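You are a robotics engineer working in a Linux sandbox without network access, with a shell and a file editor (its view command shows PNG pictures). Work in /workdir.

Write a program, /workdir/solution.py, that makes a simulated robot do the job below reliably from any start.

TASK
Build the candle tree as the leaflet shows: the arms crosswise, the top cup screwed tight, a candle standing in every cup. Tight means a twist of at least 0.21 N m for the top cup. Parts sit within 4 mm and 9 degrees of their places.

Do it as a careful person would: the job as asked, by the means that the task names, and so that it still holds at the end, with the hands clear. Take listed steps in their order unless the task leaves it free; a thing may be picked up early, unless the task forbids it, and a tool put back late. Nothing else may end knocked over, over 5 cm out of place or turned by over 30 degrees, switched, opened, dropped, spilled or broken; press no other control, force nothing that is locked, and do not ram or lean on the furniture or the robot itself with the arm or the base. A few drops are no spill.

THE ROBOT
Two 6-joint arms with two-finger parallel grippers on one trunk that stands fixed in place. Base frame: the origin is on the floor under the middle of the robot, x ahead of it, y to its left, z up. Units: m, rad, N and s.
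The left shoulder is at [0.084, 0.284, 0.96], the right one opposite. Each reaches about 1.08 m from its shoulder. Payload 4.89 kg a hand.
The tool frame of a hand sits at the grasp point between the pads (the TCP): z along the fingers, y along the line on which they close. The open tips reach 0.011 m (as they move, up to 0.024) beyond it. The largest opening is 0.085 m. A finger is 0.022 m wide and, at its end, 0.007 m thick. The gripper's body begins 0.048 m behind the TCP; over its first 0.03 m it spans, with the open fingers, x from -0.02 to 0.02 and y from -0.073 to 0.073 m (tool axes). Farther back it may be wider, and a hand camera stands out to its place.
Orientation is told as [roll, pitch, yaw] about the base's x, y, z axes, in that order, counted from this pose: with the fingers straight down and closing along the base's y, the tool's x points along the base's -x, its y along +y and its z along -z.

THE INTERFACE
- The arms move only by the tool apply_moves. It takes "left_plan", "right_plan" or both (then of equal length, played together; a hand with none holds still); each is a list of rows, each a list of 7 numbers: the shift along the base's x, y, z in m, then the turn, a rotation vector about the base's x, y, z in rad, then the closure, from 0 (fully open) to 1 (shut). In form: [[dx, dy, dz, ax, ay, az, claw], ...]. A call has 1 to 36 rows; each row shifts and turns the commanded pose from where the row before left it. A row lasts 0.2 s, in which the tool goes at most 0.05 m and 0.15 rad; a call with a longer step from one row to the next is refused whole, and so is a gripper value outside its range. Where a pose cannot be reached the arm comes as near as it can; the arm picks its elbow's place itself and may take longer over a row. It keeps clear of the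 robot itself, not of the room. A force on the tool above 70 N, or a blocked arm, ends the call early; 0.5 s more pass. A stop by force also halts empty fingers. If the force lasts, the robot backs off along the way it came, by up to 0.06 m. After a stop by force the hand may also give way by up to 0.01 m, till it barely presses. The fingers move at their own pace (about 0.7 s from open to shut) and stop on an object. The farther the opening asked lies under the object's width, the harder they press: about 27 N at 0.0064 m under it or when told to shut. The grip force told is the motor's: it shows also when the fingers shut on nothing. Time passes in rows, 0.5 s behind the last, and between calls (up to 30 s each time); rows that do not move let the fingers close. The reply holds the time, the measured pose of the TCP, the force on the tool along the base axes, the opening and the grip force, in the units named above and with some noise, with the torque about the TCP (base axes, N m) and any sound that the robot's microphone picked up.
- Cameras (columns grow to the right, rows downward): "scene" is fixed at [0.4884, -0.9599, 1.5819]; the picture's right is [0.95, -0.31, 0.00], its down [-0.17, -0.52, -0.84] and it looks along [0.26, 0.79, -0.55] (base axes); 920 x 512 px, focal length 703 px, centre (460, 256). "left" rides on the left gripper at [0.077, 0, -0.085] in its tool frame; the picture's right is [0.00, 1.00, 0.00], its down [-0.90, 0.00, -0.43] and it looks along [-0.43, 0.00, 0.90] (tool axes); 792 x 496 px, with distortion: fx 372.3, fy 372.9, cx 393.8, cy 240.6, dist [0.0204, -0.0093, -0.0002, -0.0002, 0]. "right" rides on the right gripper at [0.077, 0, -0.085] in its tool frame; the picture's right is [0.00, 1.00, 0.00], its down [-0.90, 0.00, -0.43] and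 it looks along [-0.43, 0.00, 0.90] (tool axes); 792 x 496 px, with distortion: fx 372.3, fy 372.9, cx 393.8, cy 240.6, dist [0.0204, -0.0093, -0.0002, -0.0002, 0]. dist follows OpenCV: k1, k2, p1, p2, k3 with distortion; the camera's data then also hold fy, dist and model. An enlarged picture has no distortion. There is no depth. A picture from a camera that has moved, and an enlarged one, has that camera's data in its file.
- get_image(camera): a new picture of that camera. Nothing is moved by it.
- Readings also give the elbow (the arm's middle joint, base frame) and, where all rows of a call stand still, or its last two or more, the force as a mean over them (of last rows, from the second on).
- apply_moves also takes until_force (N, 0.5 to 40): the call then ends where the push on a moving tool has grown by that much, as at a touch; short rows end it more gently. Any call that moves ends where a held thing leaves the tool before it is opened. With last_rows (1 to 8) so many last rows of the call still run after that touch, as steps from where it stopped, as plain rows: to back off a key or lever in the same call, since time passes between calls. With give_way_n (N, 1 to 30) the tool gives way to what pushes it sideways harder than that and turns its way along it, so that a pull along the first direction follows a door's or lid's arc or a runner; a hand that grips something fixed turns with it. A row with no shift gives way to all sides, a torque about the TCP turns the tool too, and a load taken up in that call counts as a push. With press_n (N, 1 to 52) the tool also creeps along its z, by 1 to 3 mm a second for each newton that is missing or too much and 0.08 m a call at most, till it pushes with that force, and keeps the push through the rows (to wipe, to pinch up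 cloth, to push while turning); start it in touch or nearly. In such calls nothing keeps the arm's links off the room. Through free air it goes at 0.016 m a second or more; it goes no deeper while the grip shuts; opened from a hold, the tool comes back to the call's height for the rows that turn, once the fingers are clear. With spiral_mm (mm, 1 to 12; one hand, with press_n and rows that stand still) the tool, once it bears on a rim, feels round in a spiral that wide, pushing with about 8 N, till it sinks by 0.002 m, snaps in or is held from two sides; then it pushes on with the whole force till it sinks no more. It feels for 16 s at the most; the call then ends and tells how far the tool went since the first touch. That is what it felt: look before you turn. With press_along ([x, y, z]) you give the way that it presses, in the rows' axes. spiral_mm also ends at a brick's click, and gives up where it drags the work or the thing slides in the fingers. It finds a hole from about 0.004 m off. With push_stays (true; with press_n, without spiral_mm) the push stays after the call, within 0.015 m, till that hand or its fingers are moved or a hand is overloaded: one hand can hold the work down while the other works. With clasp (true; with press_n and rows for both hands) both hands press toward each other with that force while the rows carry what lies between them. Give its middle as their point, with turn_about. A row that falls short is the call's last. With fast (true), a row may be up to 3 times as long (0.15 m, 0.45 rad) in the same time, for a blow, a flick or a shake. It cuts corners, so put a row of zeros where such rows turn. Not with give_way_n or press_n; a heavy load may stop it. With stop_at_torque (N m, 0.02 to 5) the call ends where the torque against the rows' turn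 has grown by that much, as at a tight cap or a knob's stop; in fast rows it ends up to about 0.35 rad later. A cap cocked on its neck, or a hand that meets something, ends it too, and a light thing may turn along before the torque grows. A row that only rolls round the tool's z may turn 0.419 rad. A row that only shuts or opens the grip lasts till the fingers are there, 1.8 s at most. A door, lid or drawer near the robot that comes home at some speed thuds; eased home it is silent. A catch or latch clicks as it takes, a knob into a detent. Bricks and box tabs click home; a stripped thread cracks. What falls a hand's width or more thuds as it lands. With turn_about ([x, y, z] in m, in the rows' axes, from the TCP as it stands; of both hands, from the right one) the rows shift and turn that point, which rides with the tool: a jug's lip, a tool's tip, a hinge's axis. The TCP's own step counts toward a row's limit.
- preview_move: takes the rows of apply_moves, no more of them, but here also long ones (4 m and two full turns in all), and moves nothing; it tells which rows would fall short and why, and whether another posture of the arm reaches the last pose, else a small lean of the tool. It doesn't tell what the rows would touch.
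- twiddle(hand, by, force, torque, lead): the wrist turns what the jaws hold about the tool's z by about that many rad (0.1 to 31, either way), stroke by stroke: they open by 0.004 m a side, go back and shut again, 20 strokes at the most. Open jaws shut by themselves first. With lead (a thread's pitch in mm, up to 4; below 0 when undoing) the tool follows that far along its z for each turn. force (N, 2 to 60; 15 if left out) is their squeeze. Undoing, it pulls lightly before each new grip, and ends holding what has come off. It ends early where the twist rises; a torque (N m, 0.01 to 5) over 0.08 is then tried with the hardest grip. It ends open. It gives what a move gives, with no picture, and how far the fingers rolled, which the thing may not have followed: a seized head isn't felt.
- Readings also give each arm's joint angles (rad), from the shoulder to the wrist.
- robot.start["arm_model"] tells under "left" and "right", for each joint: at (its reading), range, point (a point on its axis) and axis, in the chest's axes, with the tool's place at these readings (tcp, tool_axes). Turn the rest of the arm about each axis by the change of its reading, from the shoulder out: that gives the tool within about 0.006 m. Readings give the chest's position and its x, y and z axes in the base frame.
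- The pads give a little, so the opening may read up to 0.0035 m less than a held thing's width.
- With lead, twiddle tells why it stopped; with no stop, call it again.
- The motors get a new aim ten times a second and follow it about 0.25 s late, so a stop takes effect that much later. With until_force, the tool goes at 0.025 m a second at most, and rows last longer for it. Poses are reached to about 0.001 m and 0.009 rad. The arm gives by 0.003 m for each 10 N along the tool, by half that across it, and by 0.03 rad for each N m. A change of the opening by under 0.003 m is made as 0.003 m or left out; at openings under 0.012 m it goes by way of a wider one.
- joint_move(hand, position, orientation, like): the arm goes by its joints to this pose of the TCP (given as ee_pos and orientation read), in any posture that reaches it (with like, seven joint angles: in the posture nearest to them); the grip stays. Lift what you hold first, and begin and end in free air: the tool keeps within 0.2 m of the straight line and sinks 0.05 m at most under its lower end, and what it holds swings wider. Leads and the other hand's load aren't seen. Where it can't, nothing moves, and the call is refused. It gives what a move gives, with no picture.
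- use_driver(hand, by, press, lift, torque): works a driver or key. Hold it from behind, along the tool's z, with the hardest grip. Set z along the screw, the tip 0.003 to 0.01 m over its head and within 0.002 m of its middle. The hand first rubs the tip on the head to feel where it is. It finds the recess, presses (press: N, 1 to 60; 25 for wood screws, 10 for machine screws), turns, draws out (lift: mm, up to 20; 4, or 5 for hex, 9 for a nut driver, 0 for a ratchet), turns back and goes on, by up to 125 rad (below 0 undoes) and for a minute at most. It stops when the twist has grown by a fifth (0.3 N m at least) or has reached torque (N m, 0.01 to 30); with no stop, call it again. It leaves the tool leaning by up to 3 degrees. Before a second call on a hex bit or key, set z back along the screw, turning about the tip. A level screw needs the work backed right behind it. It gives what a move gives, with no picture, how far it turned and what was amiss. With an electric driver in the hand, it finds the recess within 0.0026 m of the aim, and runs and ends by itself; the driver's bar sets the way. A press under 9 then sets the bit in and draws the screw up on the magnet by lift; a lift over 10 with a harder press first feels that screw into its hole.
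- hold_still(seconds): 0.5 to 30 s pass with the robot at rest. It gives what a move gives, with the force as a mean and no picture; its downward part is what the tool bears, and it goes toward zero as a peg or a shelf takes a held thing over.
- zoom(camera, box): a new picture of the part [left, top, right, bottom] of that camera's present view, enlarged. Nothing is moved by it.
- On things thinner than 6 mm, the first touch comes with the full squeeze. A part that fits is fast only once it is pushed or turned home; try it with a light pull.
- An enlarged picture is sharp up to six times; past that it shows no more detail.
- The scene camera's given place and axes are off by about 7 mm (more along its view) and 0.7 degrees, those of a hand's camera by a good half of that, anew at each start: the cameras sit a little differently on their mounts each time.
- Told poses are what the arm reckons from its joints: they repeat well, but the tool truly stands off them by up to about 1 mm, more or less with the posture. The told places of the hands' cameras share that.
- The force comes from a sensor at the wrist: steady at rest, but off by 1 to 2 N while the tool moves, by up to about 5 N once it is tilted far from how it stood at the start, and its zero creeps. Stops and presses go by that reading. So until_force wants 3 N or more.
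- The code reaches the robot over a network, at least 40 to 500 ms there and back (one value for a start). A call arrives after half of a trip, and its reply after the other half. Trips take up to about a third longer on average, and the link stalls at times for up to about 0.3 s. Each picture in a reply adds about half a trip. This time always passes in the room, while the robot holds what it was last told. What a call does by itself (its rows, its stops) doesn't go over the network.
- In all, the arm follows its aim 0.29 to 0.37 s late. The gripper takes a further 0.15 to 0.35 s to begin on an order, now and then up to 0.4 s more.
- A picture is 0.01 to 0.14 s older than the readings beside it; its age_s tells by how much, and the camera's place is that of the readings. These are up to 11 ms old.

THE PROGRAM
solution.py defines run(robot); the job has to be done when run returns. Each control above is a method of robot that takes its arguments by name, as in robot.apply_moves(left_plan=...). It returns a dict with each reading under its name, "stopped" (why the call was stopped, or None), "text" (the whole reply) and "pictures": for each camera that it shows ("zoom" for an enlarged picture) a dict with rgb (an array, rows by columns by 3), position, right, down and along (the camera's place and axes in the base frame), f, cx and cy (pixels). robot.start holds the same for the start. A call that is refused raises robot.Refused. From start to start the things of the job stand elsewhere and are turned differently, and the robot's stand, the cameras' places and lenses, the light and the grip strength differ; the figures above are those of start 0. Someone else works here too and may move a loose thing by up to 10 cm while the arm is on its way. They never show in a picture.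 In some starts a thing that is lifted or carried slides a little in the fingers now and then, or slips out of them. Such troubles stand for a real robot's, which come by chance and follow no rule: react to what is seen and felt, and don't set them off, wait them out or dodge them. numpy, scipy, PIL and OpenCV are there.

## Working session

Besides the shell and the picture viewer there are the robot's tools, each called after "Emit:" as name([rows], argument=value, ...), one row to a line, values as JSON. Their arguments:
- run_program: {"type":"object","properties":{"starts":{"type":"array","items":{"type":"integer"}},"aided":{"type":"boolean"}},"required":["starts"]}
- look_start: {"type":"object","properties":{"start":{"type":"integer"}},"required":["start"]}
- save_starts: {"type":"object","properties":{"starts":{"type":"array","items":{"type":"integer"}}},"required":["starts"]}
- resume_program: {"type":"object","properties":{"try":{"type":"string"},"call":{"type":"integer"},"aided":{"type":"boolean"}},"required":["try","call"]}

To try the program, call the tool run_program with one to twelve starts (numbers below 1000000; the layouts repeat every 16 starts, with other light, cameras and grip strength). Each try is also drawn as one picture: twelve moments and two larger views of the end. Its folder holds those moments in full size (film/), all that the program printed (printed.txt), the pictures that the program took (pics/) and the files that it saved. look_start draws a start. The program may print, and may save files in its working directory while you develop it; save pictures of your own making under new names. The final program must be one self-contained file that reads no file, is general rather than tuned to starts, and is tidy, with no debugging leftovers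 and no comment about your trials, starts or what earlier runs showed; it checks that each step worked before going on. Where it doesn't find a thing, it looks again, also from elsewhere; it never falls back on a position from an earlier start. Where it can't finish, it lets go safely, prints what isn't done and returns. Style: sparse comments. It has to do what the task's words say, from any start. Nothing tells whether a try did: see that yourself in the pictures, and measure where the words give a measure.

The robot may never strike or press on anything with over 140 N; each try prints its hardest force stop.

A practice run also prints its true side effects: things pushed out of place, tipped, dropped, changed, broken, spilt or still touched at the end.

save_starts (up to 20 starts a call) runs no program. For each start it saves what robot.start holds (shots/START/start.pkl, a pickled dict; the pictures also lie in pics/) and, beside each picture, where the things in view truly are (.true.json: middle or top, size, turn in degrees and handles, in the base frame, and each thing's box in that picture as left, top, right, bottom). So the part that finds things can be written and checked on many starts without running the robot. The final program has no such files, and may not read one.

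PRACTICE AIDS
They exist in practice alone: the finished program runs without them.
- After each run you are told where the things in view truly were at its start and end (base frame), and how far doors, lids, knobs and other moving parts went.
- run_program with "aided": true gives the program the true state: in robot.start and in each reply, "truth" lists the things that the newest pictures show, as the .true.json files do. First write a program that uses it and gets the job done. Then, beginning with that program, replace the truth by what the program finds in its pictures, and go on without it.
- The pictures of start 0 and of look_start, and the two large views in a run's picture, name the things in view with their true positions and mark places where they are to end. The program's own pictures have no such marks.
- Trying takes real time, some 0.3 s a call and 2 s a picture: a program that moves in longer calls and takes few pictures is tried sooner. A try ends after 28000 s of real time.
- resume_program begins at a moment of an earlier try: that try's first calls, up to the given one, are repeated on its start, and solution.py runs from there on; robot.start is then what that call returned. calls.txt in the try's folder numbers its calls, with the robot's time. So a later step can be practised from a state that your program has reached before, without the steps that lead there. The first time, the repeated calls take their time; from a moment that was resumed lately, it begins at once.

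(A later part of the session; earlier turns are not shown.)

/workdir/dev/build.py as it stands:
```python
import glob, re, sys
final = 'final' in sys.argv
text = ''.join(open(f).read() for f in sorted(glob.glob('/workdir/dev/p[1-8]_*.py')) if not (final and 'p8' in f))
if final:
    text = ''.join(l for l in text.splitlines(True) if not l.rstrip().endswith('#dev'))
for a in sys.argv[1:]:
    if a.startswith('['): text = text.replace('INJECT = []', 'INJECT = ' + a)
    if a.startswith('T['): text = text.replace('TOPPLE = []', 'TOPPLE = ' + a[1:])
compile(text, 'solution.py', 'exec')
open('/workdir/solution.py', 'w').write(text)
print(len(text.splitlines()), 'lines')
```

```bash
cd /workdir; ls runs/029_start66 runs/029_start66/film; cat runs/029_start66/printed.txt | tail -20; grep -v "^      " runs/029_start66/log.txt | tail -50
```

```text
runs/029_start66:
calls.txt
film
film.png
log.txt
pics
printed.txt
replies.pkl
solution.py

runs/029_start66/film:
00_0s.png
01_24s.png
02_65s.png
03_102s.png
04_145s.png
05_191s.png
06_278s.png
07_355s.png
08_497s.png
09_720s.png
10_937s.png
11_1004s.png
Trouble: the long arm is not where it was
The candle tree is built.
  lower 11.3 [ 0.539 -0.303]
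  pressed 0.5 [ 0.635 -0.052]
  tree [('foot', 0.43, [-0.1, 0.2, -0.1], 0.0), ('medium arm', 0.74, [-0.0, 0.1, -0.0], -0.0), ('short arm', 0.76, [0.0, -0.0, -0.1], 0.0), ('top cup', 0.74, [0.0, -0.1, 0.0], 0.0), ('candle', 0.64, [-0.0, 0.0, -0.0], 0.0), ('candle', 0.76, [0.1, 0.0, 0.1], -0.0)]
  placed 0.76 
take candle right 0.047 tilt 12 0.04 0.02 [ 0.858 -0.171  0.745] 
  loose candle 0.79 [-0.581 -0.076 -0.09 ] -0.0 
  loose candle 0.81 [0.462 0.712 0.168] -0.0 
  held candle 0.69 [-0.15  -0.366 -0.909] [ 0.056 -0.06  -0.082] 
  tree [('foot', 0.79, [-0.9, -1.1, 0.2], 0.0), ('bead', 0.74, [0.1, 0.0, 0.0], 0.0), ('long arm', 0.74, [-0.2, 0.4, 0.1], -0.0), ('bead', 0.68, [0.1, -0.5, -0.0], 0.0), ('medium arm', 0.79, [0.1, -0.1, 0.0], 0.1), ('bead', 0.71, [0.1, -0.3, 0.0], 0.0), ('short arm', 0.7, [0.2, 0.0, 0.1], 0.6), ('top cup', 0.6, [0.0, 0.0, 0.0], 0.0), ('candle', 0.82, [0.4, -0.0, 0.2], 0.0), ('candle', 0.8, [-0.1, 0.3, 0.1], -0.0), ('candle', 0.6, [0.0, 0.0, 0.0], 0.0)]
  held candle 0.72 [ 0.188 -0.068 -0.411] [ 0.066 -0.078 -0.086] 
  tree [('foot', 0.81, [-0.1, -0.0, 0.0], 0.0), ('bead', 0.74, [0.1, 0.0, 0.0], 0.0), ('long arm', 0.75, [-0.1, -0.0, 0.0], 0.1), ('bead', 0.69, [-0.1, -0.3, -0.0], 0.0), ('medium arm', 0.79, [-0.0, 0.1, 0.1], -0.0), ('bead', 0.71, [0.1, -0.1, 0.0], 0.0), ('short arm', 0.71, [0.1, 0.1, 0.0], -0.1), ('top cup', 0.77, [-0.1, -0.2, -0.2], 0.0), ('candle', 0.83, [0.2, -0.1, -0.0], 0.0), ('candle', 0.8, [0.0, -0.0, 0.2], -0.0), ('candle', 0.71, [-0.1, 0.3, 0.0], -0.0)]
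  base 
  lower 1.0 [ 0.028 -0.146]
  tree [('foot', 0.69, [0.1, 0.5, -0.0], -0.0), ('long arm', 0.74, [-0.0, -0.0, -0.1], -0.0), ('medium arm', 0.67, [-0.1, -0.1, 0.1], 0.0), ('bead', 0.49, [-0.2, 0.2, -0.0], 0.0), ('short arm', 0.68, [-0.2, 0.3, -0.0], -0.4), ('top cup', 0.71, [0.2, -0.0, -0.1], -0.0), ('candle', 0.73, [0.0, 0.1, -0.1], -0.0), ('candle', 0.74, [0.1, 0.1, 0.0], -0.0), ('candle', 0.68, [0.2, 0.0, 0.1], -0.0), ('candle', 0.75, [-0.6, 0.1, -0.0], 0.0)]
  placed 0.75 
take candle left 0.045 tilt 24 0.04 0.02 [ 0.802 -0.199  0.745] 
  loose candle 0.8 [ 1.769 -0.399  0.004] 0.0 
  loose candle 0.81 [0.494 0.056 0.158] 0.0 
  held candle 0.74 [-0.08  -0.759 -0.297] [-0.056  0.034  0.103] 
  tree [('foot', 0.75, [0.9, 0.1, -0.1], -0.0), ('bead', 0.6, [0.0, 0.0, 0.0], 0.0), ('long arm', 0.77, [0.1, 0.1, -0.0], 0.1), ('bead', 0.6, [0.0, 0.0, 0.0], 0.0), ('medium arm', 0.79, [0.0, 0.1, -0.1], -0.0), ('bead', 0.72, [-0.1, -0.1, -0.0], -0.0), ('short arm', 0.82, [-0.0, -0.3, -0.1], -0.1), ('top cup', 0.83, [0.0, 0.2, 0.1], 0.0), ('candle', 0.81, [-0.3, -0.1, -0.1], 0.0), ('candle', 0.6, [0.0, 0.0, 0.0], 0.0), ('candle', 0.79, [-0.0, -0.2, -0.1], -0.0), ('candle', 0.6, [0.0, 0.0, 0.0], 0.0)]
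  held candle 0.75 [-0.029  0.012 -0.06 ] [-0.068  0.006  0.184] 
  tree [('foot', 0.77, [-0.1, 0.1, 0.1], 0.0), ('bead', 0.6, [0.0, 0.0, 0.0], 0.0), ('long arm', 0.76, [-0.0, -0.1, -0.1], 0.1), ('bead', 0.6, [0.0, 0.0, 0.0], 0.0), ('medium arm', 0.78, [0.1, 0.0, 0.0], 0.0), ('bead', 0.77, [-0.1, 0.1, 0.0], 0.0), ('short arm', 0.82, [0.0, 0.0, 0.0], 0.0), ('top cup', 0.83, [0.0, -0.0, 0.1], -0.0), ('candle', 0.83, [-0.1, -0.0, -0.1], 0.0), ('candle', 0.6, [0.0, 0.0, 0.0], 0.0), ('candle', 0.81, [-0.2, -0.1, 0.0], 0.0), ('candle', 0.6, [0.0, 0.0, 0.0], 0.0)]
  base 
  lower 0.4 [ 0.77  -0.332]
  tree [('foot', 0.46, [0.1, 0.0, -0.0], 0.0), ('long arm', 0.69, [-0.1, -0.1, -0.0], 0.1), ('medium arm', 0.7, [0.0, 0.1, -0.0], 0.0), ('short arm', 0.74, [0.0, 0.0, 0.0], -0.1), ('top cup', 0.77, [-0.0, -0.0, 0.0], -0.0), ('candle', 0.75, [-0.0, 0.0, -0.0], 0.0), ('candle', 0.76, [0.1, 0.0, 0.0], -0.0), ('candle', 0.76, [0.2, 0.1, 0.1], 0.0)]
  placed 0.76 
take candle left 0.044 tilt 30 0.04 0.02 [ 0.801 -0.255  0.745] 
  loose candle 0.8 [ 2.463 -0.577  0.08 ] -0.0 
  loose candle 0.8 [ 0.581 -0.196  0.266] -0.0 
  held candle 0.74 [ 0.73  -0.893 -0.978] [ 0.087  0.138 -0.379] 
  tree [('foot', 0.71, [-0.3, 0.2, -0.0], -0.0), ('bead', 0.77, [-0.2, -0.0, -0.0], 0.0), ('long arm', 0.76, [0.2, -0.0, 0.1], -0.0), ('bead', 0.7, [0.0, 0.4, -0.1], -0.0), ('medium arm', 0.76, [-0.2, -0.3, 0.0], 0.0), ('bead', 0.78, [-0.1, 0.0, -0.0], 0.0), ('short arm', 0.8, [0.1, -0.2, 0.0], -0.1), ('top cup', 0.79, [0.0, -0.0, -0.1], -0.0), ('candle', 0.77, [0.1, -0.1, 0.1], 0.0), ('candle', 0.82, [-0.1, -0.2, -0.0], 0.0), ('candle', 0.8, [-0.0, -0.1, -0.0], 0.0), ('candle', 0.79, [-0.0, -0.0, -0.0], 0.0), ('candle', 0.82, [-0.1, -0.2, 0.1], 0.0)]
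  held candle 0.74 [ 0.209 -0.084 -0.246] [ 0.02   0.046 -0.075] 
  tree [('foot', 0.74, [0.2, 0.0, 0.1], -0.0), ('bead', 0.8, [-0.1, -0.0, 0.0], -0.0), ('long arm', 0.74, [-0.1, -0.0, 0.1], -0.1), ('bead', 0.75, [0.1, 0.3, -0.0], 0.0), ('medium arm', 0.78, [-0.1, -0.1, -0.1], 0.0), ('bead', 0.79, [-0.1, -0.0, 0.0], 0.0), ('short arm', 0.79, [-0.2, 0.0, 0.1], 0.0), ('top cup', 0.79, [0.2, -0.3, -0.2], -0.0), ('candle', 0.79, [0.1, 0.1, 0.1], 0.0), ('candle', 0.82, [-0.1, -0.1, -0.0], -0.0), ('candle', 0.8, [0.0, -0.0, -0.0], 0.0), ('candle', 0.76, [0.3, -0.2, 0.2], 0.0), ('candle', 0.82, [-0.1, 0.1, 0.1], 0.0)]
  base 
  lower 12.3 [0.147 0.883]
  pressed 0.4 [ 0.162 -0.126]
  tree [('foot', 0.43, [0.3, -0.2, -0.2], -0.0), ('bead', 0.54, [-0.0, 0.0, -0.0], -0.0), ('long arm', 0.72, [-0.1, -0.1, -0.0], 0.1), ('bead', 0.58, [-0.0, 0.1, -0.0], 0.0), ('medium arm', 0.74, [-0.0, 0.0, -0.0], -0.1), ('bead', 0.59, [-0.0, -0.1, 0.0], -0.0), ('short arm', 0.75, [0.0, -0.0, -0.1], -0.0), ('top cup', 0.76, [0.1, -0.1, -0.1], -0.0), ('candle', 0.7, [-0.0, -0.0, -0.0], -0.0), ('candle', 0.68, [0.1, 0.3, 0.0], 0.0), ('candle', 0.64, [0.1, 0.2, 0.1], 0.0), ('candle', 0.71, [-0.2, 0.1, -0.1], -0.0), ('candle', 0.75, [0.1, -0.0, -0.0], 0.0), ('candle', 0.75, [0.1, 0.2, 0.1], 0.0)]
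  placed 0.75 
take candle right 0.044 tilt 30 0.04 0.02 [ 0.858 -0.227  0.745] 
  loose candle 0.78 [ 1.63  -0.239  0.141] -0.0 
  loose candle 0.78 [-0.445 -0.173  0.198] 0.0 
  held candle 0.71 [-0.376 -0.617 -0.209] [-0.072 -0.031  0.157] 
  tree [('foot', 0.67, [-0.8, -0.5, 0.3], -0.0), ('bead', 0.6, [0.0, 0.0, 0.0], 0.0), ('long arm', 0.8, [-0.2, 0.2, 0.1], -0.1), ('bead', 0.74, [0.1, -0.4, -0.0], 0.0), ('medium arm', 0.7, [-0.0, -0.2, -0.0], -0.4), ('bead', 0.74, [0.1, -0.0, 0.0], 0.0), ('short arm', 0.81, [-0.1, 0.2, 0.2], 0.1), ('top cup', 0.79, [-0.0, 0.3, -0.0], -0.0), ('candle', 0.83, [0.1, 0.3, -0.0], -0.0), ('candle', 0.81, [0.1, -0.2, -0.1], 0.0), ('candle', 0.6, [0.0, 0.0, 0.0], 0.0), ('candle', 0.6, [0.0, 0.0, 0.0], 0.0), ('candle', 0.83, [0.1, 0.1, -0.1], -0.0), ('candle', 0.79, [-0.1, 0.4, 0.1], -0.0)]
  base 
  lower 11.2 [0.732 0.7  ]
  pressed 5.9 [0.932 0.7  ]
  lower -0.0 [1.232 0.5  ]
  tree [('foot', 0.44, [0.3, 0.2, 0.0], 0.0), ('long arm', 0.74, [-0.1, 0.0, 0.0], 0.0), ('bead', 0.36, [0.1, -0.2, -0.0], -0.0), ('bead', 0.57, [0.0, 0.0, 0.0], 0.0), ('short arm', 0.76, [-0.0, 0.0, -0.0], 0.0), ('top cup', 0.74, [0.0, 0.1, 0.0], 0.0), ('candle', 0.75, [-0.0, 0.1, -0.0], 0.0), ('candle', 0.72, [0.0, -0.1, -0.0], -0.0), ('candle', 0.76, [-0.1, -0.0, -0.1], 0.0), ('candle', 0.74, [0.1, 0.1, 0.0], 0.0), ('candle', 0.73, [-0.0, 0.3, 0.1], 0.0)]
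  placed 0.73 
  tree [('foot', 0.79, [-0.0, 0.4, -0.3], 0.0), ('bead', 0.55, [-0.0, 0.1, -0.0], 0.0), ('long arm', 0.73, [0.5, -0.2, 0.0], -0.0), ('bead', 0.65, [-0.2, 0.3, -0.1], 0.0), ('medium arm', 0.72, [-0.0, 0.3, -0.2], 0.5), ('bead', 0.7, [0.1, -0.1, 0.1], -0.0), ('short arm', 0.73, [0.1, -0.3, 0.1], -0.0), ('top cup', 0.71, [-0.1, -0.3, -0.1], 0.0), ('candle', 0.77, [-0.1, -0.0, -0.0], 0.0), ('candle', 0.77, [-0.3, -0.1, -0.2], 0.0), ('candle', 0.76, [-0.2, -0.2, -0.1], 0.0), ('candle', 0.77, [0.0, -0.0, 0.1], -0.0), ('candle', 0.77, [-0.4, 0.1, -0.1], 0.0), ('candle', 0.8, [-0.3, -0.3, -0.2], 0.0), ('candle', 0.79, [-0.4, -0.3, 0.0], 0.0)]
```

View /workdir/runs/029_start66/film.png

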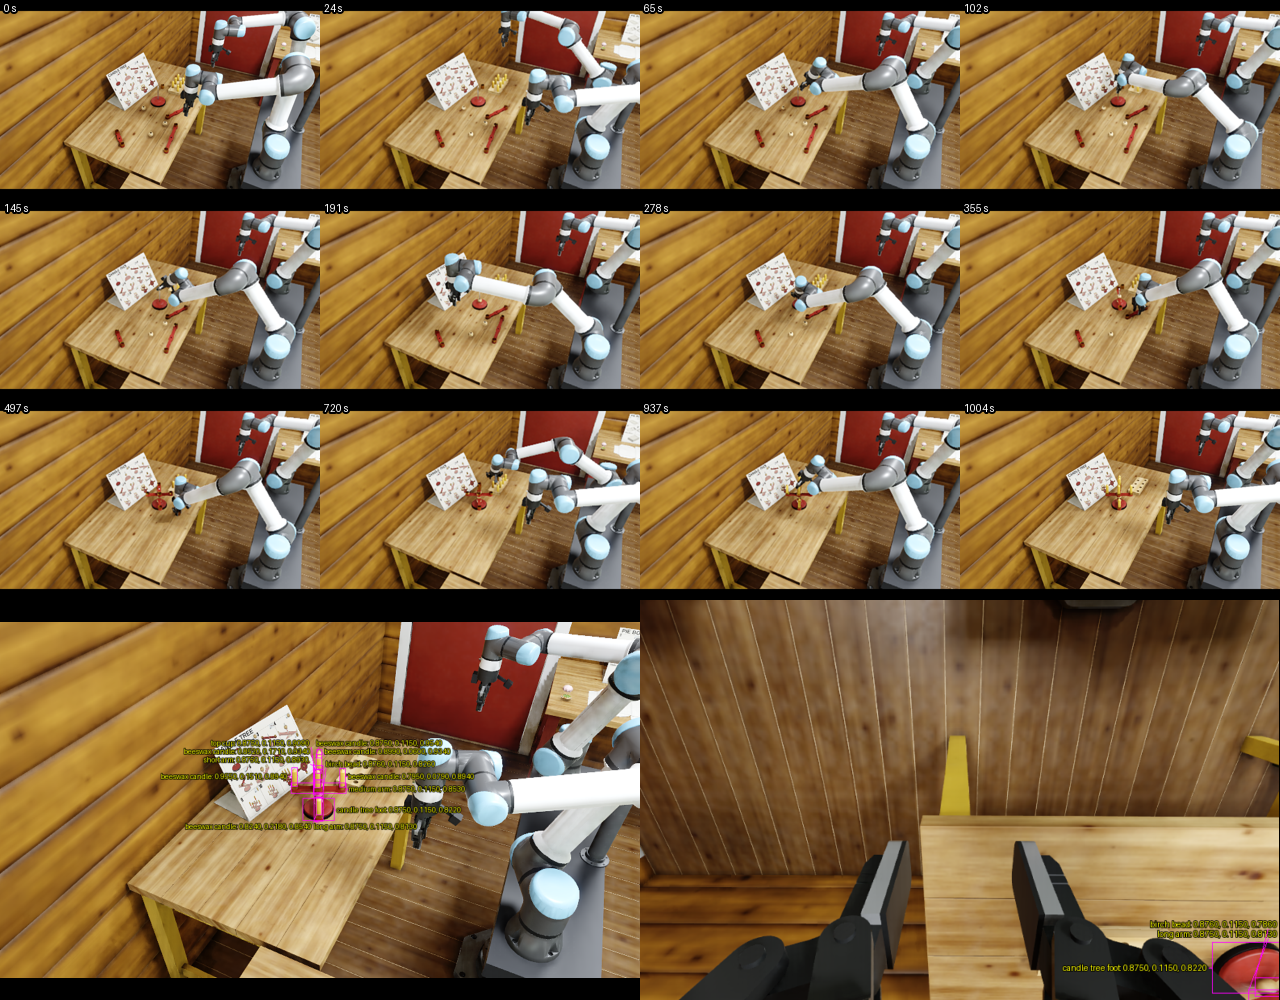

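```bash
cd /workdir; python dev/build.py final; wc -l solution.py; sed -n 1,560p solution.py
```

```text
1618 lines
1618 solution.py
"""Builds the candle tree: bead, long arm, bead, medium arm, bead, short arm, top cup, seven candles."""
import contextlib
import dataclasses
import functools
import itertools

import cv2
import numpy as np
from numpy.linalg import inv, norm
from scipy.spatial.transform import Rotation

X, Y, Z = np.eye(3)
DEG = np.pi / 180

# Sizes of the parts. Each part's origin is the middle of its underside, an arm runs along its x.
DOME, SQUARE_TOP, ROD_TOP = 0.032, 0.147, 0.165
BEAD_HEIGHT, BEAD_RADIUS = 0.028, 0.0165
ARM_THICK, CUP_RIM = 0.012, 0.027
SPAN = {'long arm': 0.115, 'medium arm': 0.088, 'short arm': 0.060}
TOP_CUP_HEIGHT, TOP_CUP_FLOOR = 0.035, 0.020
CANDLE_HEIGHT, RACK_FLOOR, RACK_TOP = 0.084, 0.006, 0.024
STACK = ['bead', 'long arm', 'bead', 'medium arm', 'bead', 'short arm', 'top cup']
HEIGHT = {'bead': BEAD_HEIGHT, 'top cup': TOP_CUP_HEIGHT, 'candle': CANDLE_HEIGHT, **dict.fromkeys(SPAN, ARM_THICK)}
WIDTH = {'bead': 0.032, 'top cup': 0.0316, 'candle': 0.02, 'foot': 0.008}  # where the fingers take it
THREAD, PITCH = 0.0065, 0.001  # how far the top cup is screwed down, in all and by one turn
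FIRST_TURN = 4.8  # rad, in one grip, to start it on its thread
TIGHT = 0.26  # N m, with a margin over the 0.21 asked for
HOVER = 0.05  # height from which a hand comes down on a thing
AMPLE = 0.049  # score of a pose with all the room and reach that is wanted


class Trouble(Exception):
    """A step did not work; it may be tried again after a new look."""


class Slip(Trouble):
    def __init__(self, hand, thing):
        super().__init__(f'the {thing.kind} slipped out of the {hand.name} hand')
        self.hand, self.thing = hand, thing


def unit(v):
    return v / norm(v, axis=-1, keepdims=True)


def frame(p=(0, 0, 0), turn=(0, 0, 0)):
    """Poses as 4 x 4 matrices, from places and rotation vectors (one or many)."""
    p, turn = np.broadcast_arrays(np.asarray(p, float), np.asarray(turn, float))
    T = np.zeros(p.shape[:-1] + (4, 4))
    T[..., :3, :3] = Rotation.from_rotvec(turn.reshape(-1, 3).copy()).as_matrix().reshape(p.shape[:-1] + (3, 3))
    T[..., :3, 3] = p
    T[..., 3, 3] = 1
    return T


def spin(angle):
    return frame(turn=np.multiply.outer(angle, Z))


def raised(T, height):
    return frame(np.multiply.outer(height, Z)) @ T


def apply(T, points):
    return points @ np.swapaxes(T[..., :3, :3], -1, -2) + T[..., None, :3, 3]


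def turn_between(A, B):
    return Rotation.from_matrix(B[:3, :3] @ A[:3, :3].T).as_rotvec()


def heading(T):
    return np.arctan2(T[1, 0], T[0, 0])


def lean(T):
    return np.arccos(np.clip(T[2, 2], -1, 1))


def flat_distance(A, B):
    return norm(A[..., :2, 3] - B[..., :2, 3], axis=-1)


def pointing(p, yaw=0.0, tilt=0.0):
    """Tool pose with the fingers leaning from straight down toward yaw."""
    return frame(p) @ spin(yaw) @ frame(turn=np.multiply.outer(np.pi - np.asarray(tilt), Y))


def block(x, low, high, half_x=0.0, half_y=0.0, radius=0.0):
    return frame([x, 0, (low + high) / 2]), np.array([half_x, half_y, (high - low) / 2, radius])


def arm_blocks(span):
    return [block(0, 0, ARM_THICK, span, 0.01), block(0, 0, ARM_THICK, 0.013, 0, 0.014),
            block(span, 0, CUP_RIM, radius=0.0145), block(-span, 0, CUP_RIM, radius=0.0145)]


BLOCKS = {
    'foot': [block(0, 0, 0.02, radius=0.06), block(0, 0, 0.027, radius=0.028), block(0, 0, ROD_TOP, radius=0.005)],
    'bead': [block(0, 0.005, 0.023, radius=BEAD_RADIUS), block(0, 0, BEAD_HEIGHT, radius=0.011)],
    'top cup': [block(0, 0, TOP_CUP_HEIGHT, radius=0.016)],
    'candle': [block(0, 0, 0.078, radius=0.01), block(0, 0, 0.092, radius=0.003)],
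    'obstacle': [block(0, 0, 0.03, radius=0.04)],
    'rack': [block(0, 0, RACK_TOP, 0.115, 0.058)],
    'leaflet': [(frame(turn=-27 * DEG * X) @ frame([0, 0.05, 0.15]), np.array([0.213, 0.053, 0.153, 0]))],
    **{kind: arm_blocks(span) for kind, span in SPAN.items()},
}


class Thing:
    """A part at a place in the frame of its base: another part, a hand, or the room (None)."""

    def __init__(self, kind, place):
        self.kind, self.place, self.base = kind, place, None

    @property
    def T(self):
        return self.base.T @ self.place if self.base else self.place

    def put(self, T, base=None):
        self.base, self.place = base, inv(base.T) @ T if base else T

    @property
    def middle(self):
        return (self.T @ BLOCKS[self.kind][0][0])[:3, 3]

    def solids(self):
        return [(self.T @ T, size) for T, size in BLOCKS[self.kind]]


def over(thing, T):
    return (thing.T - T)[2, 3]


def carries(base, thing):
    return thing is base or isinstance(thing.base, Thing) and carries(base, thing.base)


def solids_of(things):
    return [solid for thing in things for solid in thing.solids()]


def distance_to(solids, points, limit=0.1):
    """Signed distance from points to the nearest solid, up to the limit."""
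    flat = points.reshape(-1, 3)
    best = np.full(len(flat), limit)
    for T, size in solids:
        q = np.abs(flat @ T[:3, :3] - T[:3, 3] @ T[:3, :3]) - size[:3]
        near = np.flatnonzero(np.maximum(np.maximum(q[:, 0], q[:, 1]) - size[3], q[:, 2]) < best)
        x, y, z = q[near].T
        side = np.hypot(np.maximum(x, 0), np.maximum(y, 0)) + np.minimum(np.maximum(x, y), 0) - size[3]
        d = np.hypot(np.maximum(side, 0), np.maximum(z, 0)) + np.minimum(np.maximum(side, z), 0)
        best[near] = np.minimum(best[near], d)
    return best.reshape(points.shape[:-1])


def part_balls(kind):
    """Balls (x, y, z, radius) that cover a part."""
    if kind in SPAN:
        span = SPAN[kind]
        return np.array([[x, 0, 0.01, 0.014] for x in np.linspace(-span, span, 15)]
                        + [[x, 0, 0.014, 0.018] for x in (-span, span)])
    if kind == 'foot':
        return np.array([[r * np.cos(a), r * np.sin(a), 0.011, 0.011] for r in (0.025, 0.05) for a in np.arange(16) * np.pi / 8])
    if kind == 'candle':
        return np.array([[0, 0, z, 0.012] for z in np.linspace(0.008, 0.078, 7)])
    return np.array([[0, 0, 0.014, 0.017] if kind == 'bead' else [0, 0, 0.0175, 0.022]])


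UPPER_ARM, FOREARM, WRIST_SIDE, WRIST_LINK, HAND_LENGTH = 0.425, 0.392, 0.134, 0.1, 0.242
FULL_GAP, MAX_ROLL = 0.085, 2.88


def tip_reach(gap):
    return np.sqrt(0.0567 ** 2 - (gap / 2 - 0.0054) ** 2) - 0.0327


def finger_balls(gap):
    y, tip = gap / 2, tip_reach(gap)
    one = [[x, y + 0.0035, tip - z, 0.004] for x in (-0.0075, 0, 0.0075) for z in (0.0038, 0.012, 0.022, 0.033)]
    one += [[x, y + 0.008, tip - z, 0.0065] for x in (-0.003, 0.003) for z in (0.013, 0.024)]
    one += [[x, y + out, tip - 0.046, 0.011] for x in (-0.009, 0.009) for out in (0.009, 0.02)]
    knuckle, joint = np.array([0, y + 0.022, tip - 0.046]), np.array([0, 0.055 + y / 5, -0.066 - y / 2])
    one += [[*(knuckle + share * (joint - knuckle)), 0.015] for share in (0.35, 0.7, 1)]
    return np.array(one + [[x, -y, z, r] for x, y, z, r in one])


BODY_BALLS = np.array(
    [[x, y, -0.056, 0.008] for x in (-0.012, 0, 0.012) for y in (-0.014, 0, 0.014)]
    + [[0, y, z, 0.021] for y in (-0.022, 0, 0.022) for z in (-0.072, -0.088)]
    + [[0.031 * np.cos(a), 0.031 * np.sin(a), -0.104, 0.01] for a in np.arange(12) * np.pi / 6]
    + [[0, 0, z, 0.046] for z in (-0.13, -0.155, -0.18)] + [[0, 0, z, 0.055] for z in (-0.21, -0.24, -0.27)]
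    + [[x, y, z, 0.008] for y in (-0.008, 0.008) for x, z in ((0.091, -0.1), (0.075, -0.108), (0.071, -0.094), (0.087, -0.086))]
    + [[0.081, 0, -0.097, 0.016], [0.055, 0, -0.114, 0.012]]
    + [[-0.047, y, z, 0.008] for y in (-0.009, 0, 0.009) for z in (-0.085, -0.097, -0.109)] + [[-0.037, 0, -0.088, 0.011]])


class Hand:
    def __init__(self, robot, name):
        self.robot, self.name = robot, name
        self.side = 1 if name == 'left' else -1
        self.update(robot.start)
        self.shoulder = np.add(robot.start['arm_model'][name]['point'][0], robot.start['chest position'])
        self.aim = self.T
        self.claw = 1 - min(self.gap / FULL_GAP, 1)
        self.held = self.width = None  # the part in the fingers, and the gap that it leaves
        self.guard = {}  # once it has bumped into something, it feels its way
        self.mount = np.eye(4)  # correction of the camera's told pose
        self.camera = inv(self.T) @ camera_pose(robot.start['pictures'][name])
        self.wood = None  # the table's colour in its pictures
        self.home = pointing([0.42, 0.42 * self.side, 1.05])

    def read(self, key):
        return np.asarray(self.state[f'{self.name}_{key}'], float)

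    def update(self, state):
        self.state = state
        self.T = frame(self.read('ee_pos'), Rotation.from_euler('xyz', self.read('orientation')).as_rotvec()) @ pointing([0, 0, 0])
        self.gap = float(self.read('finger_gap'))

    @property
    def balls(self):
        """Balls that cover the fingers and their load, in the tool's frame."""
        load = part_balls(self.held.kind) if self.held else np.zeros((0, 4))
        return np.vstack([finger_balls(self.gap), np.c_[apply(self.held.place if self.held else np.eye(4), load[:, :3]), load[:, 3]]])

    def bearing(self, point):
        return np.arctan2(*(point - self.shoulder)[1::-1])

    def wrist(self, tcp, z):
        """Wrist centre, the arm plane's normal and the direction of the wrist's last link."""
        centre = tcp - HAND_LENGTH * z
        d = centre - self.shoulder
        swing = np.arctan2(d[:, 1], d[:, 0]) + self.side * np.arcsin(np.minimum(WRIST_SIDE / np.hypot(d[:, 0], d[:, 1]), 1))
        normal = np.stack([-np.sin(swing), np.cos(swing), 0 * swing], 1)
        return centre, normal, unit(np.cross(z, normal))

    def posture(self, T):
        """For tool poses: the spare reach, the wrist's roll and balls that cover the arm."""
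        z = T[:, :3, 2]
        centre, normal, link = self.wrist(T[:, :3, 3], z)
        roll = np.arctan2((np.cross(link, T[:, :3, 0]) * z).sum(1), -(link * T[:, :3, 0]).sum(1))
        inner = centre - WRIST_LINK * link
        end = inner + self.side * WRIST_SIDE * normal
        length = norm(end - self.shoulder, axis=1, keepdims=True)
        along = (end - self.shoulder) / length
        part = (length ** 2 + UPPER_ARM ** 2 - FOREARM ** 2) / (2 * length)
        elbow = self.shoulder + part * along + np.sqrt(np.maximum(UPPER_ARM ** 2 - part ** 2, 0)) * np.cross(along, normal)
        balls = [inner + s * link for s in (-0.025, 0, 0.035, 0.07)]
        balls += [inner + s * self.side * normal for s in (0.04, 0.08, 0.12, 0.16)]
        balls += [end + s * (elbow - end) for s in np.linspace(0.1, 0.8, 7)]
        spare = np.minimum(UPPER_ARM + FOREARM - 0.004 - length[:, 0], length[:, 0] - 0.3)
        spare[(np.abs(roll) > MAX_ROLL) | (np.abs((z * normal).sum(1)) > 0.85)] = -1
        return spare, roll, np.stack(balls, 1)

    def room(self, T, balls, solids, table):
        """For tool poses: the clearance of some balls (fingers, load) and that of the rest of the arm."""
        links = self.posture(T)[2]
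        fingers = (distance_to(solids, apply(T, balls[:, :3])) - balls[:, 3]).min(1)
        points = np.concatenate([apply(T, BODY_BALLS[:, :3]), links], 1)
        radii = np.r_[BODY_BALLS[:, 3], np.full(links.shape[1], 0.056)]
        return fingers, (np.minimum(distance_to(solids, points), points[..., 2] - table) - radii).min(1)

    def sight(self, T, grip, solids):
        """For tool poses: how free the camera's line of sight to a gripped thing is, from 0 to 1."""
        line = np.linspace(self.camera[:3, 3], grip[:3, 3], 16)[2:10]
        return np.maximum(distance_to(solids, apply(T, line), 0.01).min(-1), 0) / 0.01

    def between(self, A, B, step=0.02):
        """Poses on the straight way from A to B, with the wrist rolling inside its range."""
        rolls = self.posture(np.array([A, B]))[1]
        turn = abs(rolls[1] - rolls[0]) + norm(A[:3, 2] - B[:3, 2])
        count = int(max(norm(B[:3, 3] - A[:3, 3]) / step, turn / 0.1)) + 1
        s = np.linspace(0, 1, count + 1)[1:, None]
        T = frame(A[:3, 3] + s * (B[:3, 3] - A[:3, 3]))
        z = unit(A[:3, 2] + s * (B[:3, 2] - A[:3, 2]))
        link = self.wrist(T[:, :3, 3], z)[2]
        roll = rolls[0] + s * (rolls[1] - rolls[0])
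        x = np.sin(roll) * np.cross(z, link) - np.cos(roll) * link
        T[:, :3, :3] = np.stack([x, np.cross(z, x), z], 2)
        return T

    def route(self, goal, solids, table, room, sidestep=(0, 0, 0)):
        """A short way to the goal by some via poses, with so much room (less near its ends), or None."""
        balls, start = self.balls, frame(sidestep) @ self.aim
        solids = solids + [(frame((table - 0.5) * Z), np.array([3, 3, 0.515, 0]))]
        ends = np.array([self.aim, goal])
        slack = np.minimum(*self.room(ends, balls, solids, table)) - 0.002
        least = min(self.posture(ends)[0].min() - 0.002, 0)

        def clear(A, B):
            T = self.between(A, B, 0.015)
            needed = (slack + room / 0.09 * norm(T[:, None, :3, 3] - ends[:, :3, 3], axis=2)).min(1)
            return (self.posture(T)[0] > least).all() and \
                (np.minimum(*self.room(T, balls, solids, table)) >= np.minimum(needed, room)).all()

        if not clear(self.aim, start):
            return None
        shifts = np.array([[back, aside, up] for back in (0, -0.06, -0.14, -0.25) for aside in (0, -0.12, 0.12, -0.24, 0.24)
                           for up in (0, 0.03, 0.06, 0.1, 0.14, 0.19, 0.25)])
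        outs, ins = (frame(apply(spin(self.bearing(T[:3, 3])), shifts)) @ T for T in (start, goal))
        legs = norm(shifts, axis=1)
        length = 1.2 * (legs[:, None] + legs) + norm(outs[:, None, :3, 3] - ins[:, :3, 3], axis=2)
        leaves = functools.cache(lambda i: clear(start, outs[i]))
        arrives = functools.cache(lambda j: clear(ins[j], goal))
        pairs = zip(*np.unravel_index(np.argsort(length, axis=None), length.shape))
        for i, j in itertools.islice(((i, j) for i, j in pairs if leaves(i) and arrives(j)), 1500):
            if clear(outs[i], ins[j]):
                return [start, outs[i], ins[j], goal]
        return None

    def call(self, control, **options):
        self.update(getattr(self.robot, control)(**options))
        if self.held and (self.gap < self.width - 0.006 or 'left the tool' in (self.state['stopped'] or '')):
            thing, self.held, self.aim = self.held, None, self.T
            raise Slip(self, thing)
        return self.state['stopped']

    def follow(self, poses, **options):
        """Moves through the poses; returns why it stopped early, if it did."""
        rows = []
        for T in poses:
            shift, turn = T[:3, 3] - self.aim[:3, 3], turn_between(self.aim, T)
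            count = int(max(norm(shift) / 0.045, norm(turn) / 0.14)) + 1
            rows += [[*(shift / count).tolist(), *(turn / count).tolist(), float(self.claw)]] * count
            self.aim = T
        for first in range(0, len(rows), 36):
            stopped = self.call('apply_moves', **{f'{self.name}_plan': rows[first:first + 36]}, **options)
            if stopped:
                self.aim = self.T
                return stopped
        return None

    def slide(self, goal, step=0.02, **options):
        return self.follow([*self.between(self.aim, goal, step), goal], **options)

    def lift(self, height):
        if self.slide(raised(self.aim, height), 0.01):
            raise Trouble(self.state['stopped'])

    def travel(self, goal, solids, table):
        sidesteps = [(0.005, length * way) for length in (0.025, 0.06) for way in spin(np.arange(8) * np.pi / 4)[:, :3, 0]]
        routes = (self.route(goal, solids, table, *terms) for terms in [(0.018,), (0.005,), *sidesteps, (0.001,)])
        vias = next(filter(None, routes), None)
        if not vias:
            raise Trouble(f'no clear way for the {self.name} hand')
        poses = [self.aim]
        for via in vias:
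            if not np.allclose(via, poses[-1]):
                poses += [*self.between(poses[-1], via, 0.025 if self.held else 0.04), via]
        stopped = self.follow(poses[1:] + [goal] * 3, **self.guard)
        if stopped:
            self.guard = {'until_force': 12}
            raise Trouble(stopped)
        self.aim = self.T

    def settle(self, goal, tolerance=0.0008):
        """Brings the measured pose to the goal, in free air."""
        for _ in range(3):
            self.aim = self.T
            if norm(goal[:3, 3] - self.aim[:3, 3]) < tolerance and norm(turn_between(self.aim, goal)) < 0.006:
                break
            stopped = self.follow([*self.between(self.aim, goal, 0.01)] + [goal] * 3)
            if stopped:
                raise Trouble(stopped)
        self.aim = self.T

    def open(self, gap):
        self.claw = 1 - gap / FULL_GAP
        return self.follow([self.aim])

    def press(self, push, rows, **options):
        self.follow([self.aim] * rows, press_n=push, press_along=[0, 0, -1], **options)
        self.aim = self.T

    def sticks(self, height):
        """Draws the held part up with a light pull; tells whether it stays put instead."""
        stopped = self.slide(raised(self.aim, height), 0.002, until_force=5)
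        if stopped:
            self.follow([raised(self.aim, -0.001)])
        return bool(stopped)

    def twist(self, angle):
        """Rolls the tool a little; returns the torque about the vertical."""
        self.follow([self.aim @ spin(angle)])
        return self.read('ft_torque')[2]

    def see(self):
        picture = self.robot.get_image(camera=self.name)['pictures'][self.name]
        self.aim = self.T = camera_pose(picture) @ inv(self.camera)
        return View(picture, self)

    def zoom(self, view, point, share):
        """The surroundings of a point, enlarged from so large a share of the present view."""
        whole = np.array(view.rgb.shape[1::-1])
        size = (share * whole).astype(int)
        corner = np.clip(view.project(point) - size / 2, 0, whole - size).astype(int)
        return View(self.robot.zoom(camera=self.name, box=[*corner.tolist(), *(corner + size).tolist()])['pictures']['zoom'], self)


def rim(z, radius, slopes=(90,), x=0.0):
    """Samples of a round edge: place, direction, and two normals that must face the eye for it to show."""
    a = np.linspace(0, 2 * np.pi, int(np.clip(radius * 3000, 12, 90)), endpoint=False)
    out = np.stack([np.cos(a), np.sin(a), 0 * a], 1)
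    normals = [np.cos(s * DEG) * out + np.sin(s * DEG) * Z for s in (slopes[0], slopes[-1])]
    return np.stack([x * X + z * Z + radius * out, np.cross(Z, out), *normals], 1)


def crease(a, b, normals, count=None):
    a, b = np.array(a, float), np.array(b, float)
    count = count or int(np.clip(norm(b - a) / 0.003, 2, 40))
    return np.array([[a + (i + 0.5) / count * (b - a), unit(b - a), normals[0], normals[-1]] for i in range(count)])


def copies(edges, *maps):
    return np.concatenate([np.concatenate(edges) @ np.array(M, float).T for M in maps])


QUARTERS = spin(np.arange(4) * np.pi / 2)[:, :3, :3]


def arm_edges(span):
    border = [(0, 0.014), (0.016, 0.014), (0.028, 0.01), (span - 0.026, 0.01), (span - 0.013, 0.015)]
    side = [crease([*a, z], [*b, z], normals) for a, b in zip(border, border[1:])
            for z, normals in ((ARM_THICK, [Z]), (ARM_THICK, [Y, -Z]), (0, [Y - 0.15 * Z]), (0, [-Y, -Z]))]
    end = rim(0, 0.016, (-90,), span)
    side.append(end[(end[:, 0, 0] > span) & (end[:, 0, 1] > 0)])
    hole = [crease([0.0044, -0.0035, ARM_THICK], [0.0044, 0.0035, ARM_THICK], [Z], 5)]
    cups = [rim(CUP_RIM, radius, slopes, x) for x in (-span, span)
            for radius, slopes in ((0.0139, (90,)), (0.0139, (0, -90)), (0.0116, (90,)))]
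    return np.concatenate([copies(side, *(np.diag([i, j, 1]) for i in (1, -1) for j in (1, -1))), copies(hole, *QUARTERS), *cups])


def rod_edges():
    corners = [crease([0.004, y, 0.04], [0.004, y, SQUARE_TOP], normals, 14)
               for y, side in ((-0.0033, -Y), (0.0033, Y)) for normals in ([X + side, -X], [X, X + side])]
    return copies(corners + [crease([0.004, -0.003, SQUARE_TOP], [0.004, 0.003, SQUARE_TOP], [X + 2 * Z], 8)], *QUARTERS)


SHEET = apply(frame(turn=-27 * DEG * X), np.array([[-0.21, 0, 0], [0.21, 0, 0], [0.21, 0, 0.297], [-0.21, 0, 0.297]]))
EDGES = {
    'foot': np.concatenate([rim(0.0011, 0.0598, (0,)), rim(0.0105, 0.0598, (22, 180)), rim(0.012, 0.0562, (0,)),
                            rim(0.017, 0.056, (50, 180)), rim(ROD_TOP, 0.002), rod_edges()]),
    'bead': np.concatenate([rim(z, radius, slopes) for z, up in ((0, -1), (BEAD_HEIGHT, 1)) for radius, slopes in
                            ((0.0069, [90 * up]), (0.009, [90 * up, 180 + 58 * up]), (0.009, [58 * up, -90 * up]))]),
    'top cup': np.concatenate([rim(TOP_CUP_HEIGHT, 0.0144), rim(TOP_CUP_HEIGHT, 0.0144, (0, -90)), rim(TOP_CUP_HEIGHT, 0.0116),
                               rim(0.002, 0.0156, (0,)), rim(0.002, 0.0156, (-90, 180))]),
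    'candle': np.concatenate([rim(0, 0.01, (0,)), rim(0, 0.01, (-90, 180)), rim(0.076, 0.0098, (45, 180))]),
    'leaflet': np.concatenate([crease(a, b, [Z]) for a, b in zip(SHEET, np.roll(SHEET, 1, 0))]),
    **{kind: arm_edges(span) for kind, span in SPAN.items()},
}
# Smooth round faces, whose outline depends on the viewpoint: x, then height and radius at both ends.
CONES = {
    'foot': [(0, 0.153, 0.003, 0.163, 0.003)],
    'top cup': [(0, 0.002, 0.0158, 0.018, 0.0158), (0, 0.021, 0.0144, 0.034, 0.0144)],
    'candle': [(0, 0.002, 0.01, 0.075, 0.01), (0, 0.077, 0.009, 0.083, 0.002)],
    **{kind: [(x, 0.013, 0.0139, 0.026, 0.0139) for x in (-span, span)] for kind, span in SPAN.items()},
}


def outline(kind, eye):
    """Places and directions of the edges of a part that face an eye, in the part's frame."""
    edges = EDGES[kind]
    found = [edges[(np.einsum('nij,nj->ni', edges[:, 2:], eye - edges[:, 0]) > 0).all(1), :2]]
    for x, low, r_low, high, r_high in CONES.get(kind, []):
        to_eye = eye - [x, 0, low]
        cosine = (r_low + (r_high - r_low) / (high - low) * to_eye[2]) / np.hypot(*to_eye[:2])
        for sign in (1, -1) if abs(cosine) < 0.9 else ():
            out = spin(np.arctan2(to_eye[1], to_eye[0]) + sign * np.arccos(cosine))[:3, 0]
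            found.append(crease([x, 0, low] + r_low * out, [x, 0, high] + r_high * out, [Z], int((high - low) / 0.002) + 2)[:, :2])
    if kind == 'bead':
        to_eye = eye - BEAD_HEIGHT / 2 * Z
        lift = BEAD_RADIUS ** 2 / norm(to_eye)
        ring = rim(lift, np.sqrt(BEAD_RADIUS ** 2 - lift ** 2))[:, :2] @ Rotation.align_vectors([to_eye], [Z])[0].as_matrix().T
        ring = ring[np.abs(ring[:, 0, 2]) < BEAD_HEIGHT / 2 - 0.0005]
        found.append(ring + [BEAD_HEIGHT / 2 * Z, 0 * Z])
    return np.concatenate(found).swapaxes(0, 1)


def camera_pose(picture):
    axes = np.transpose([picture['right'], picture['down'], picture['along']])
    return frame(picture['position'], Rotation.from_matrix(axes).as_rotvec())


class View:
    """One picture, with the camera that took it."""

    def __init__(self, picture, hand):
        self.hand, self.tool = hand, hand.T
        self.told = camera_pose(picture)
        self.error = np.eye(4)  # of the arm's reckoning in this posture
        self.focal = np.array([picture['f'], picture.get('fy', picture['f'])])
        self.centre = np.array([picture['cx'], picture['cy']]) - 0.5
        self.distortion = picture.get('dist', np.zeros(5))
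        self.rgb = np.array(picture['rgb'], np.uint8)
        balls = finger_balls(hand.gap)
        self.finger_balls = apply(self.tool, balls[:, :3]), balls[:, 3]
        self.load = hand.held.solids() if hand.held else []

    @property
    def T(self):
        return self.told @ self.hand.mount @ self.error

    @property
    def eye(self):
        return self.T[:3, 3]

    def project(self, points):
        """Pixels of points; those that are far out of view get a pixel outside the picture."""
        T = self.T
        local = (points - T[:3, 3]) @ T[:3, :3]
        depth = np.maximum(local[..., 2], 1e-3)
        x, y = np.clip(local[..., 0] / depth, -2, 2), np.clip(local[..., 1] / depth, -2, 2)
        k1, k2, p1, p2, k3 = self.distortion
        rr = np.minimum(x * x + y * y, 2.2)
        radial = 1 + rr * (k1 + rr * (k2 + rr * k3))
        bent = [x * radial + 2 * p1 * x * y + p2 * (rr + 2 * x * x), y * radial + 2 * p2 * x * y + p1 * (rr + 2 * y * y)]
        return (np.stack(bent, -1) * self.focal + self.centre).astype(np.float32)

    def sample(self, points, how=cv2.INTER_LINEAR):
        return np.float32(cv2.remap(self.rgb, self.project(points), None, how, borderMode=cv2.BORDER_REPLICATE))

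    def sees(self, points, solids=(), margin=4):
        pixels = self.project(points)
        seen = ((pixels > margin) & (pixels < np.array(self.rgb.shape[1::-1]) - margin)).all(1)
        rays, lengths = unit(self.eye - points), norm(self.eye - points, axis=1)
        centres, radii = self.finger_balls
        offsets = centres - points[:, None]
        along = np.clip(np.einsum('nkj,nj->nk', offsets, rays), 0, lengths[:, None])
        seen &= (norm(offsets - along[..., None] * rays[:, None], axis=2) > radii + 0.0005).all(1)
        if seen.any() and solids:
            steps = np.minimum(np.arange(0.003, 0.25, 0.004), lengths[seen, None])
            seen[seen] = distance_to(solids, points[seen, None] + steps[..., None] * rays[seen, None], 0.0).min(1) > -0.0005
        return seen

    def tints(self):
        """Redness, yellowness and brightness of each pixel."""
        logs = np.log(cv2.GaussianBlur(np.float32(self.rgb), (0, 0), 1) + 10)
        return np.dstack([logs[..., 0] - logs[..., 1], logs[..., 1] - logs[..., 2], logs[..., 2]])

    def colours(self):
        """The same, against the table's colour in this picture."""
        tints = self.tints()
        samples = tints[::3, ::3].reshape(-1, 3)
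        wood = samples[(np.abs(samples - self.hand.wood) < [0.12, 0.2, 0.5]).all(1)]
        return np.float16(tints - (np.median(wood, 0) if len(wood) > 500 else self.hand.wood))

    def uncovered(self, things):
        """Mask of the pixels that show neither the fingers nor one of the things."""
        mask = np.ones(self.rgb.shape[:2], np.uint8)
        centres, radii = self.finger_balls
        for pixel, radius in zip(self.project(centres), (radii + 0.002) * self.focal[0] / norm(centres - self.eye, axis=1)):
            cv2.circle(mask, pixel.astype(int).tolist(), int(1.3 * radius), 0, -1)
        ring = spin(np.arange(12) * np.pi / 6 + np.pi / 12)[:, :3, 0]
        for T, size in solids_of(things):
            flat = np.sign(ring) * size[:3] + (size[3] + 0.003) * ring
            corners = apply(T, np.vstack([flat + sign * (size[2] + 0.002) * Z for sign in (1, -1)]))
            corners = corners[(corners - self.eye) @ self.T[:3, 2] > 0.01]
            if len(corners) > 2:
```

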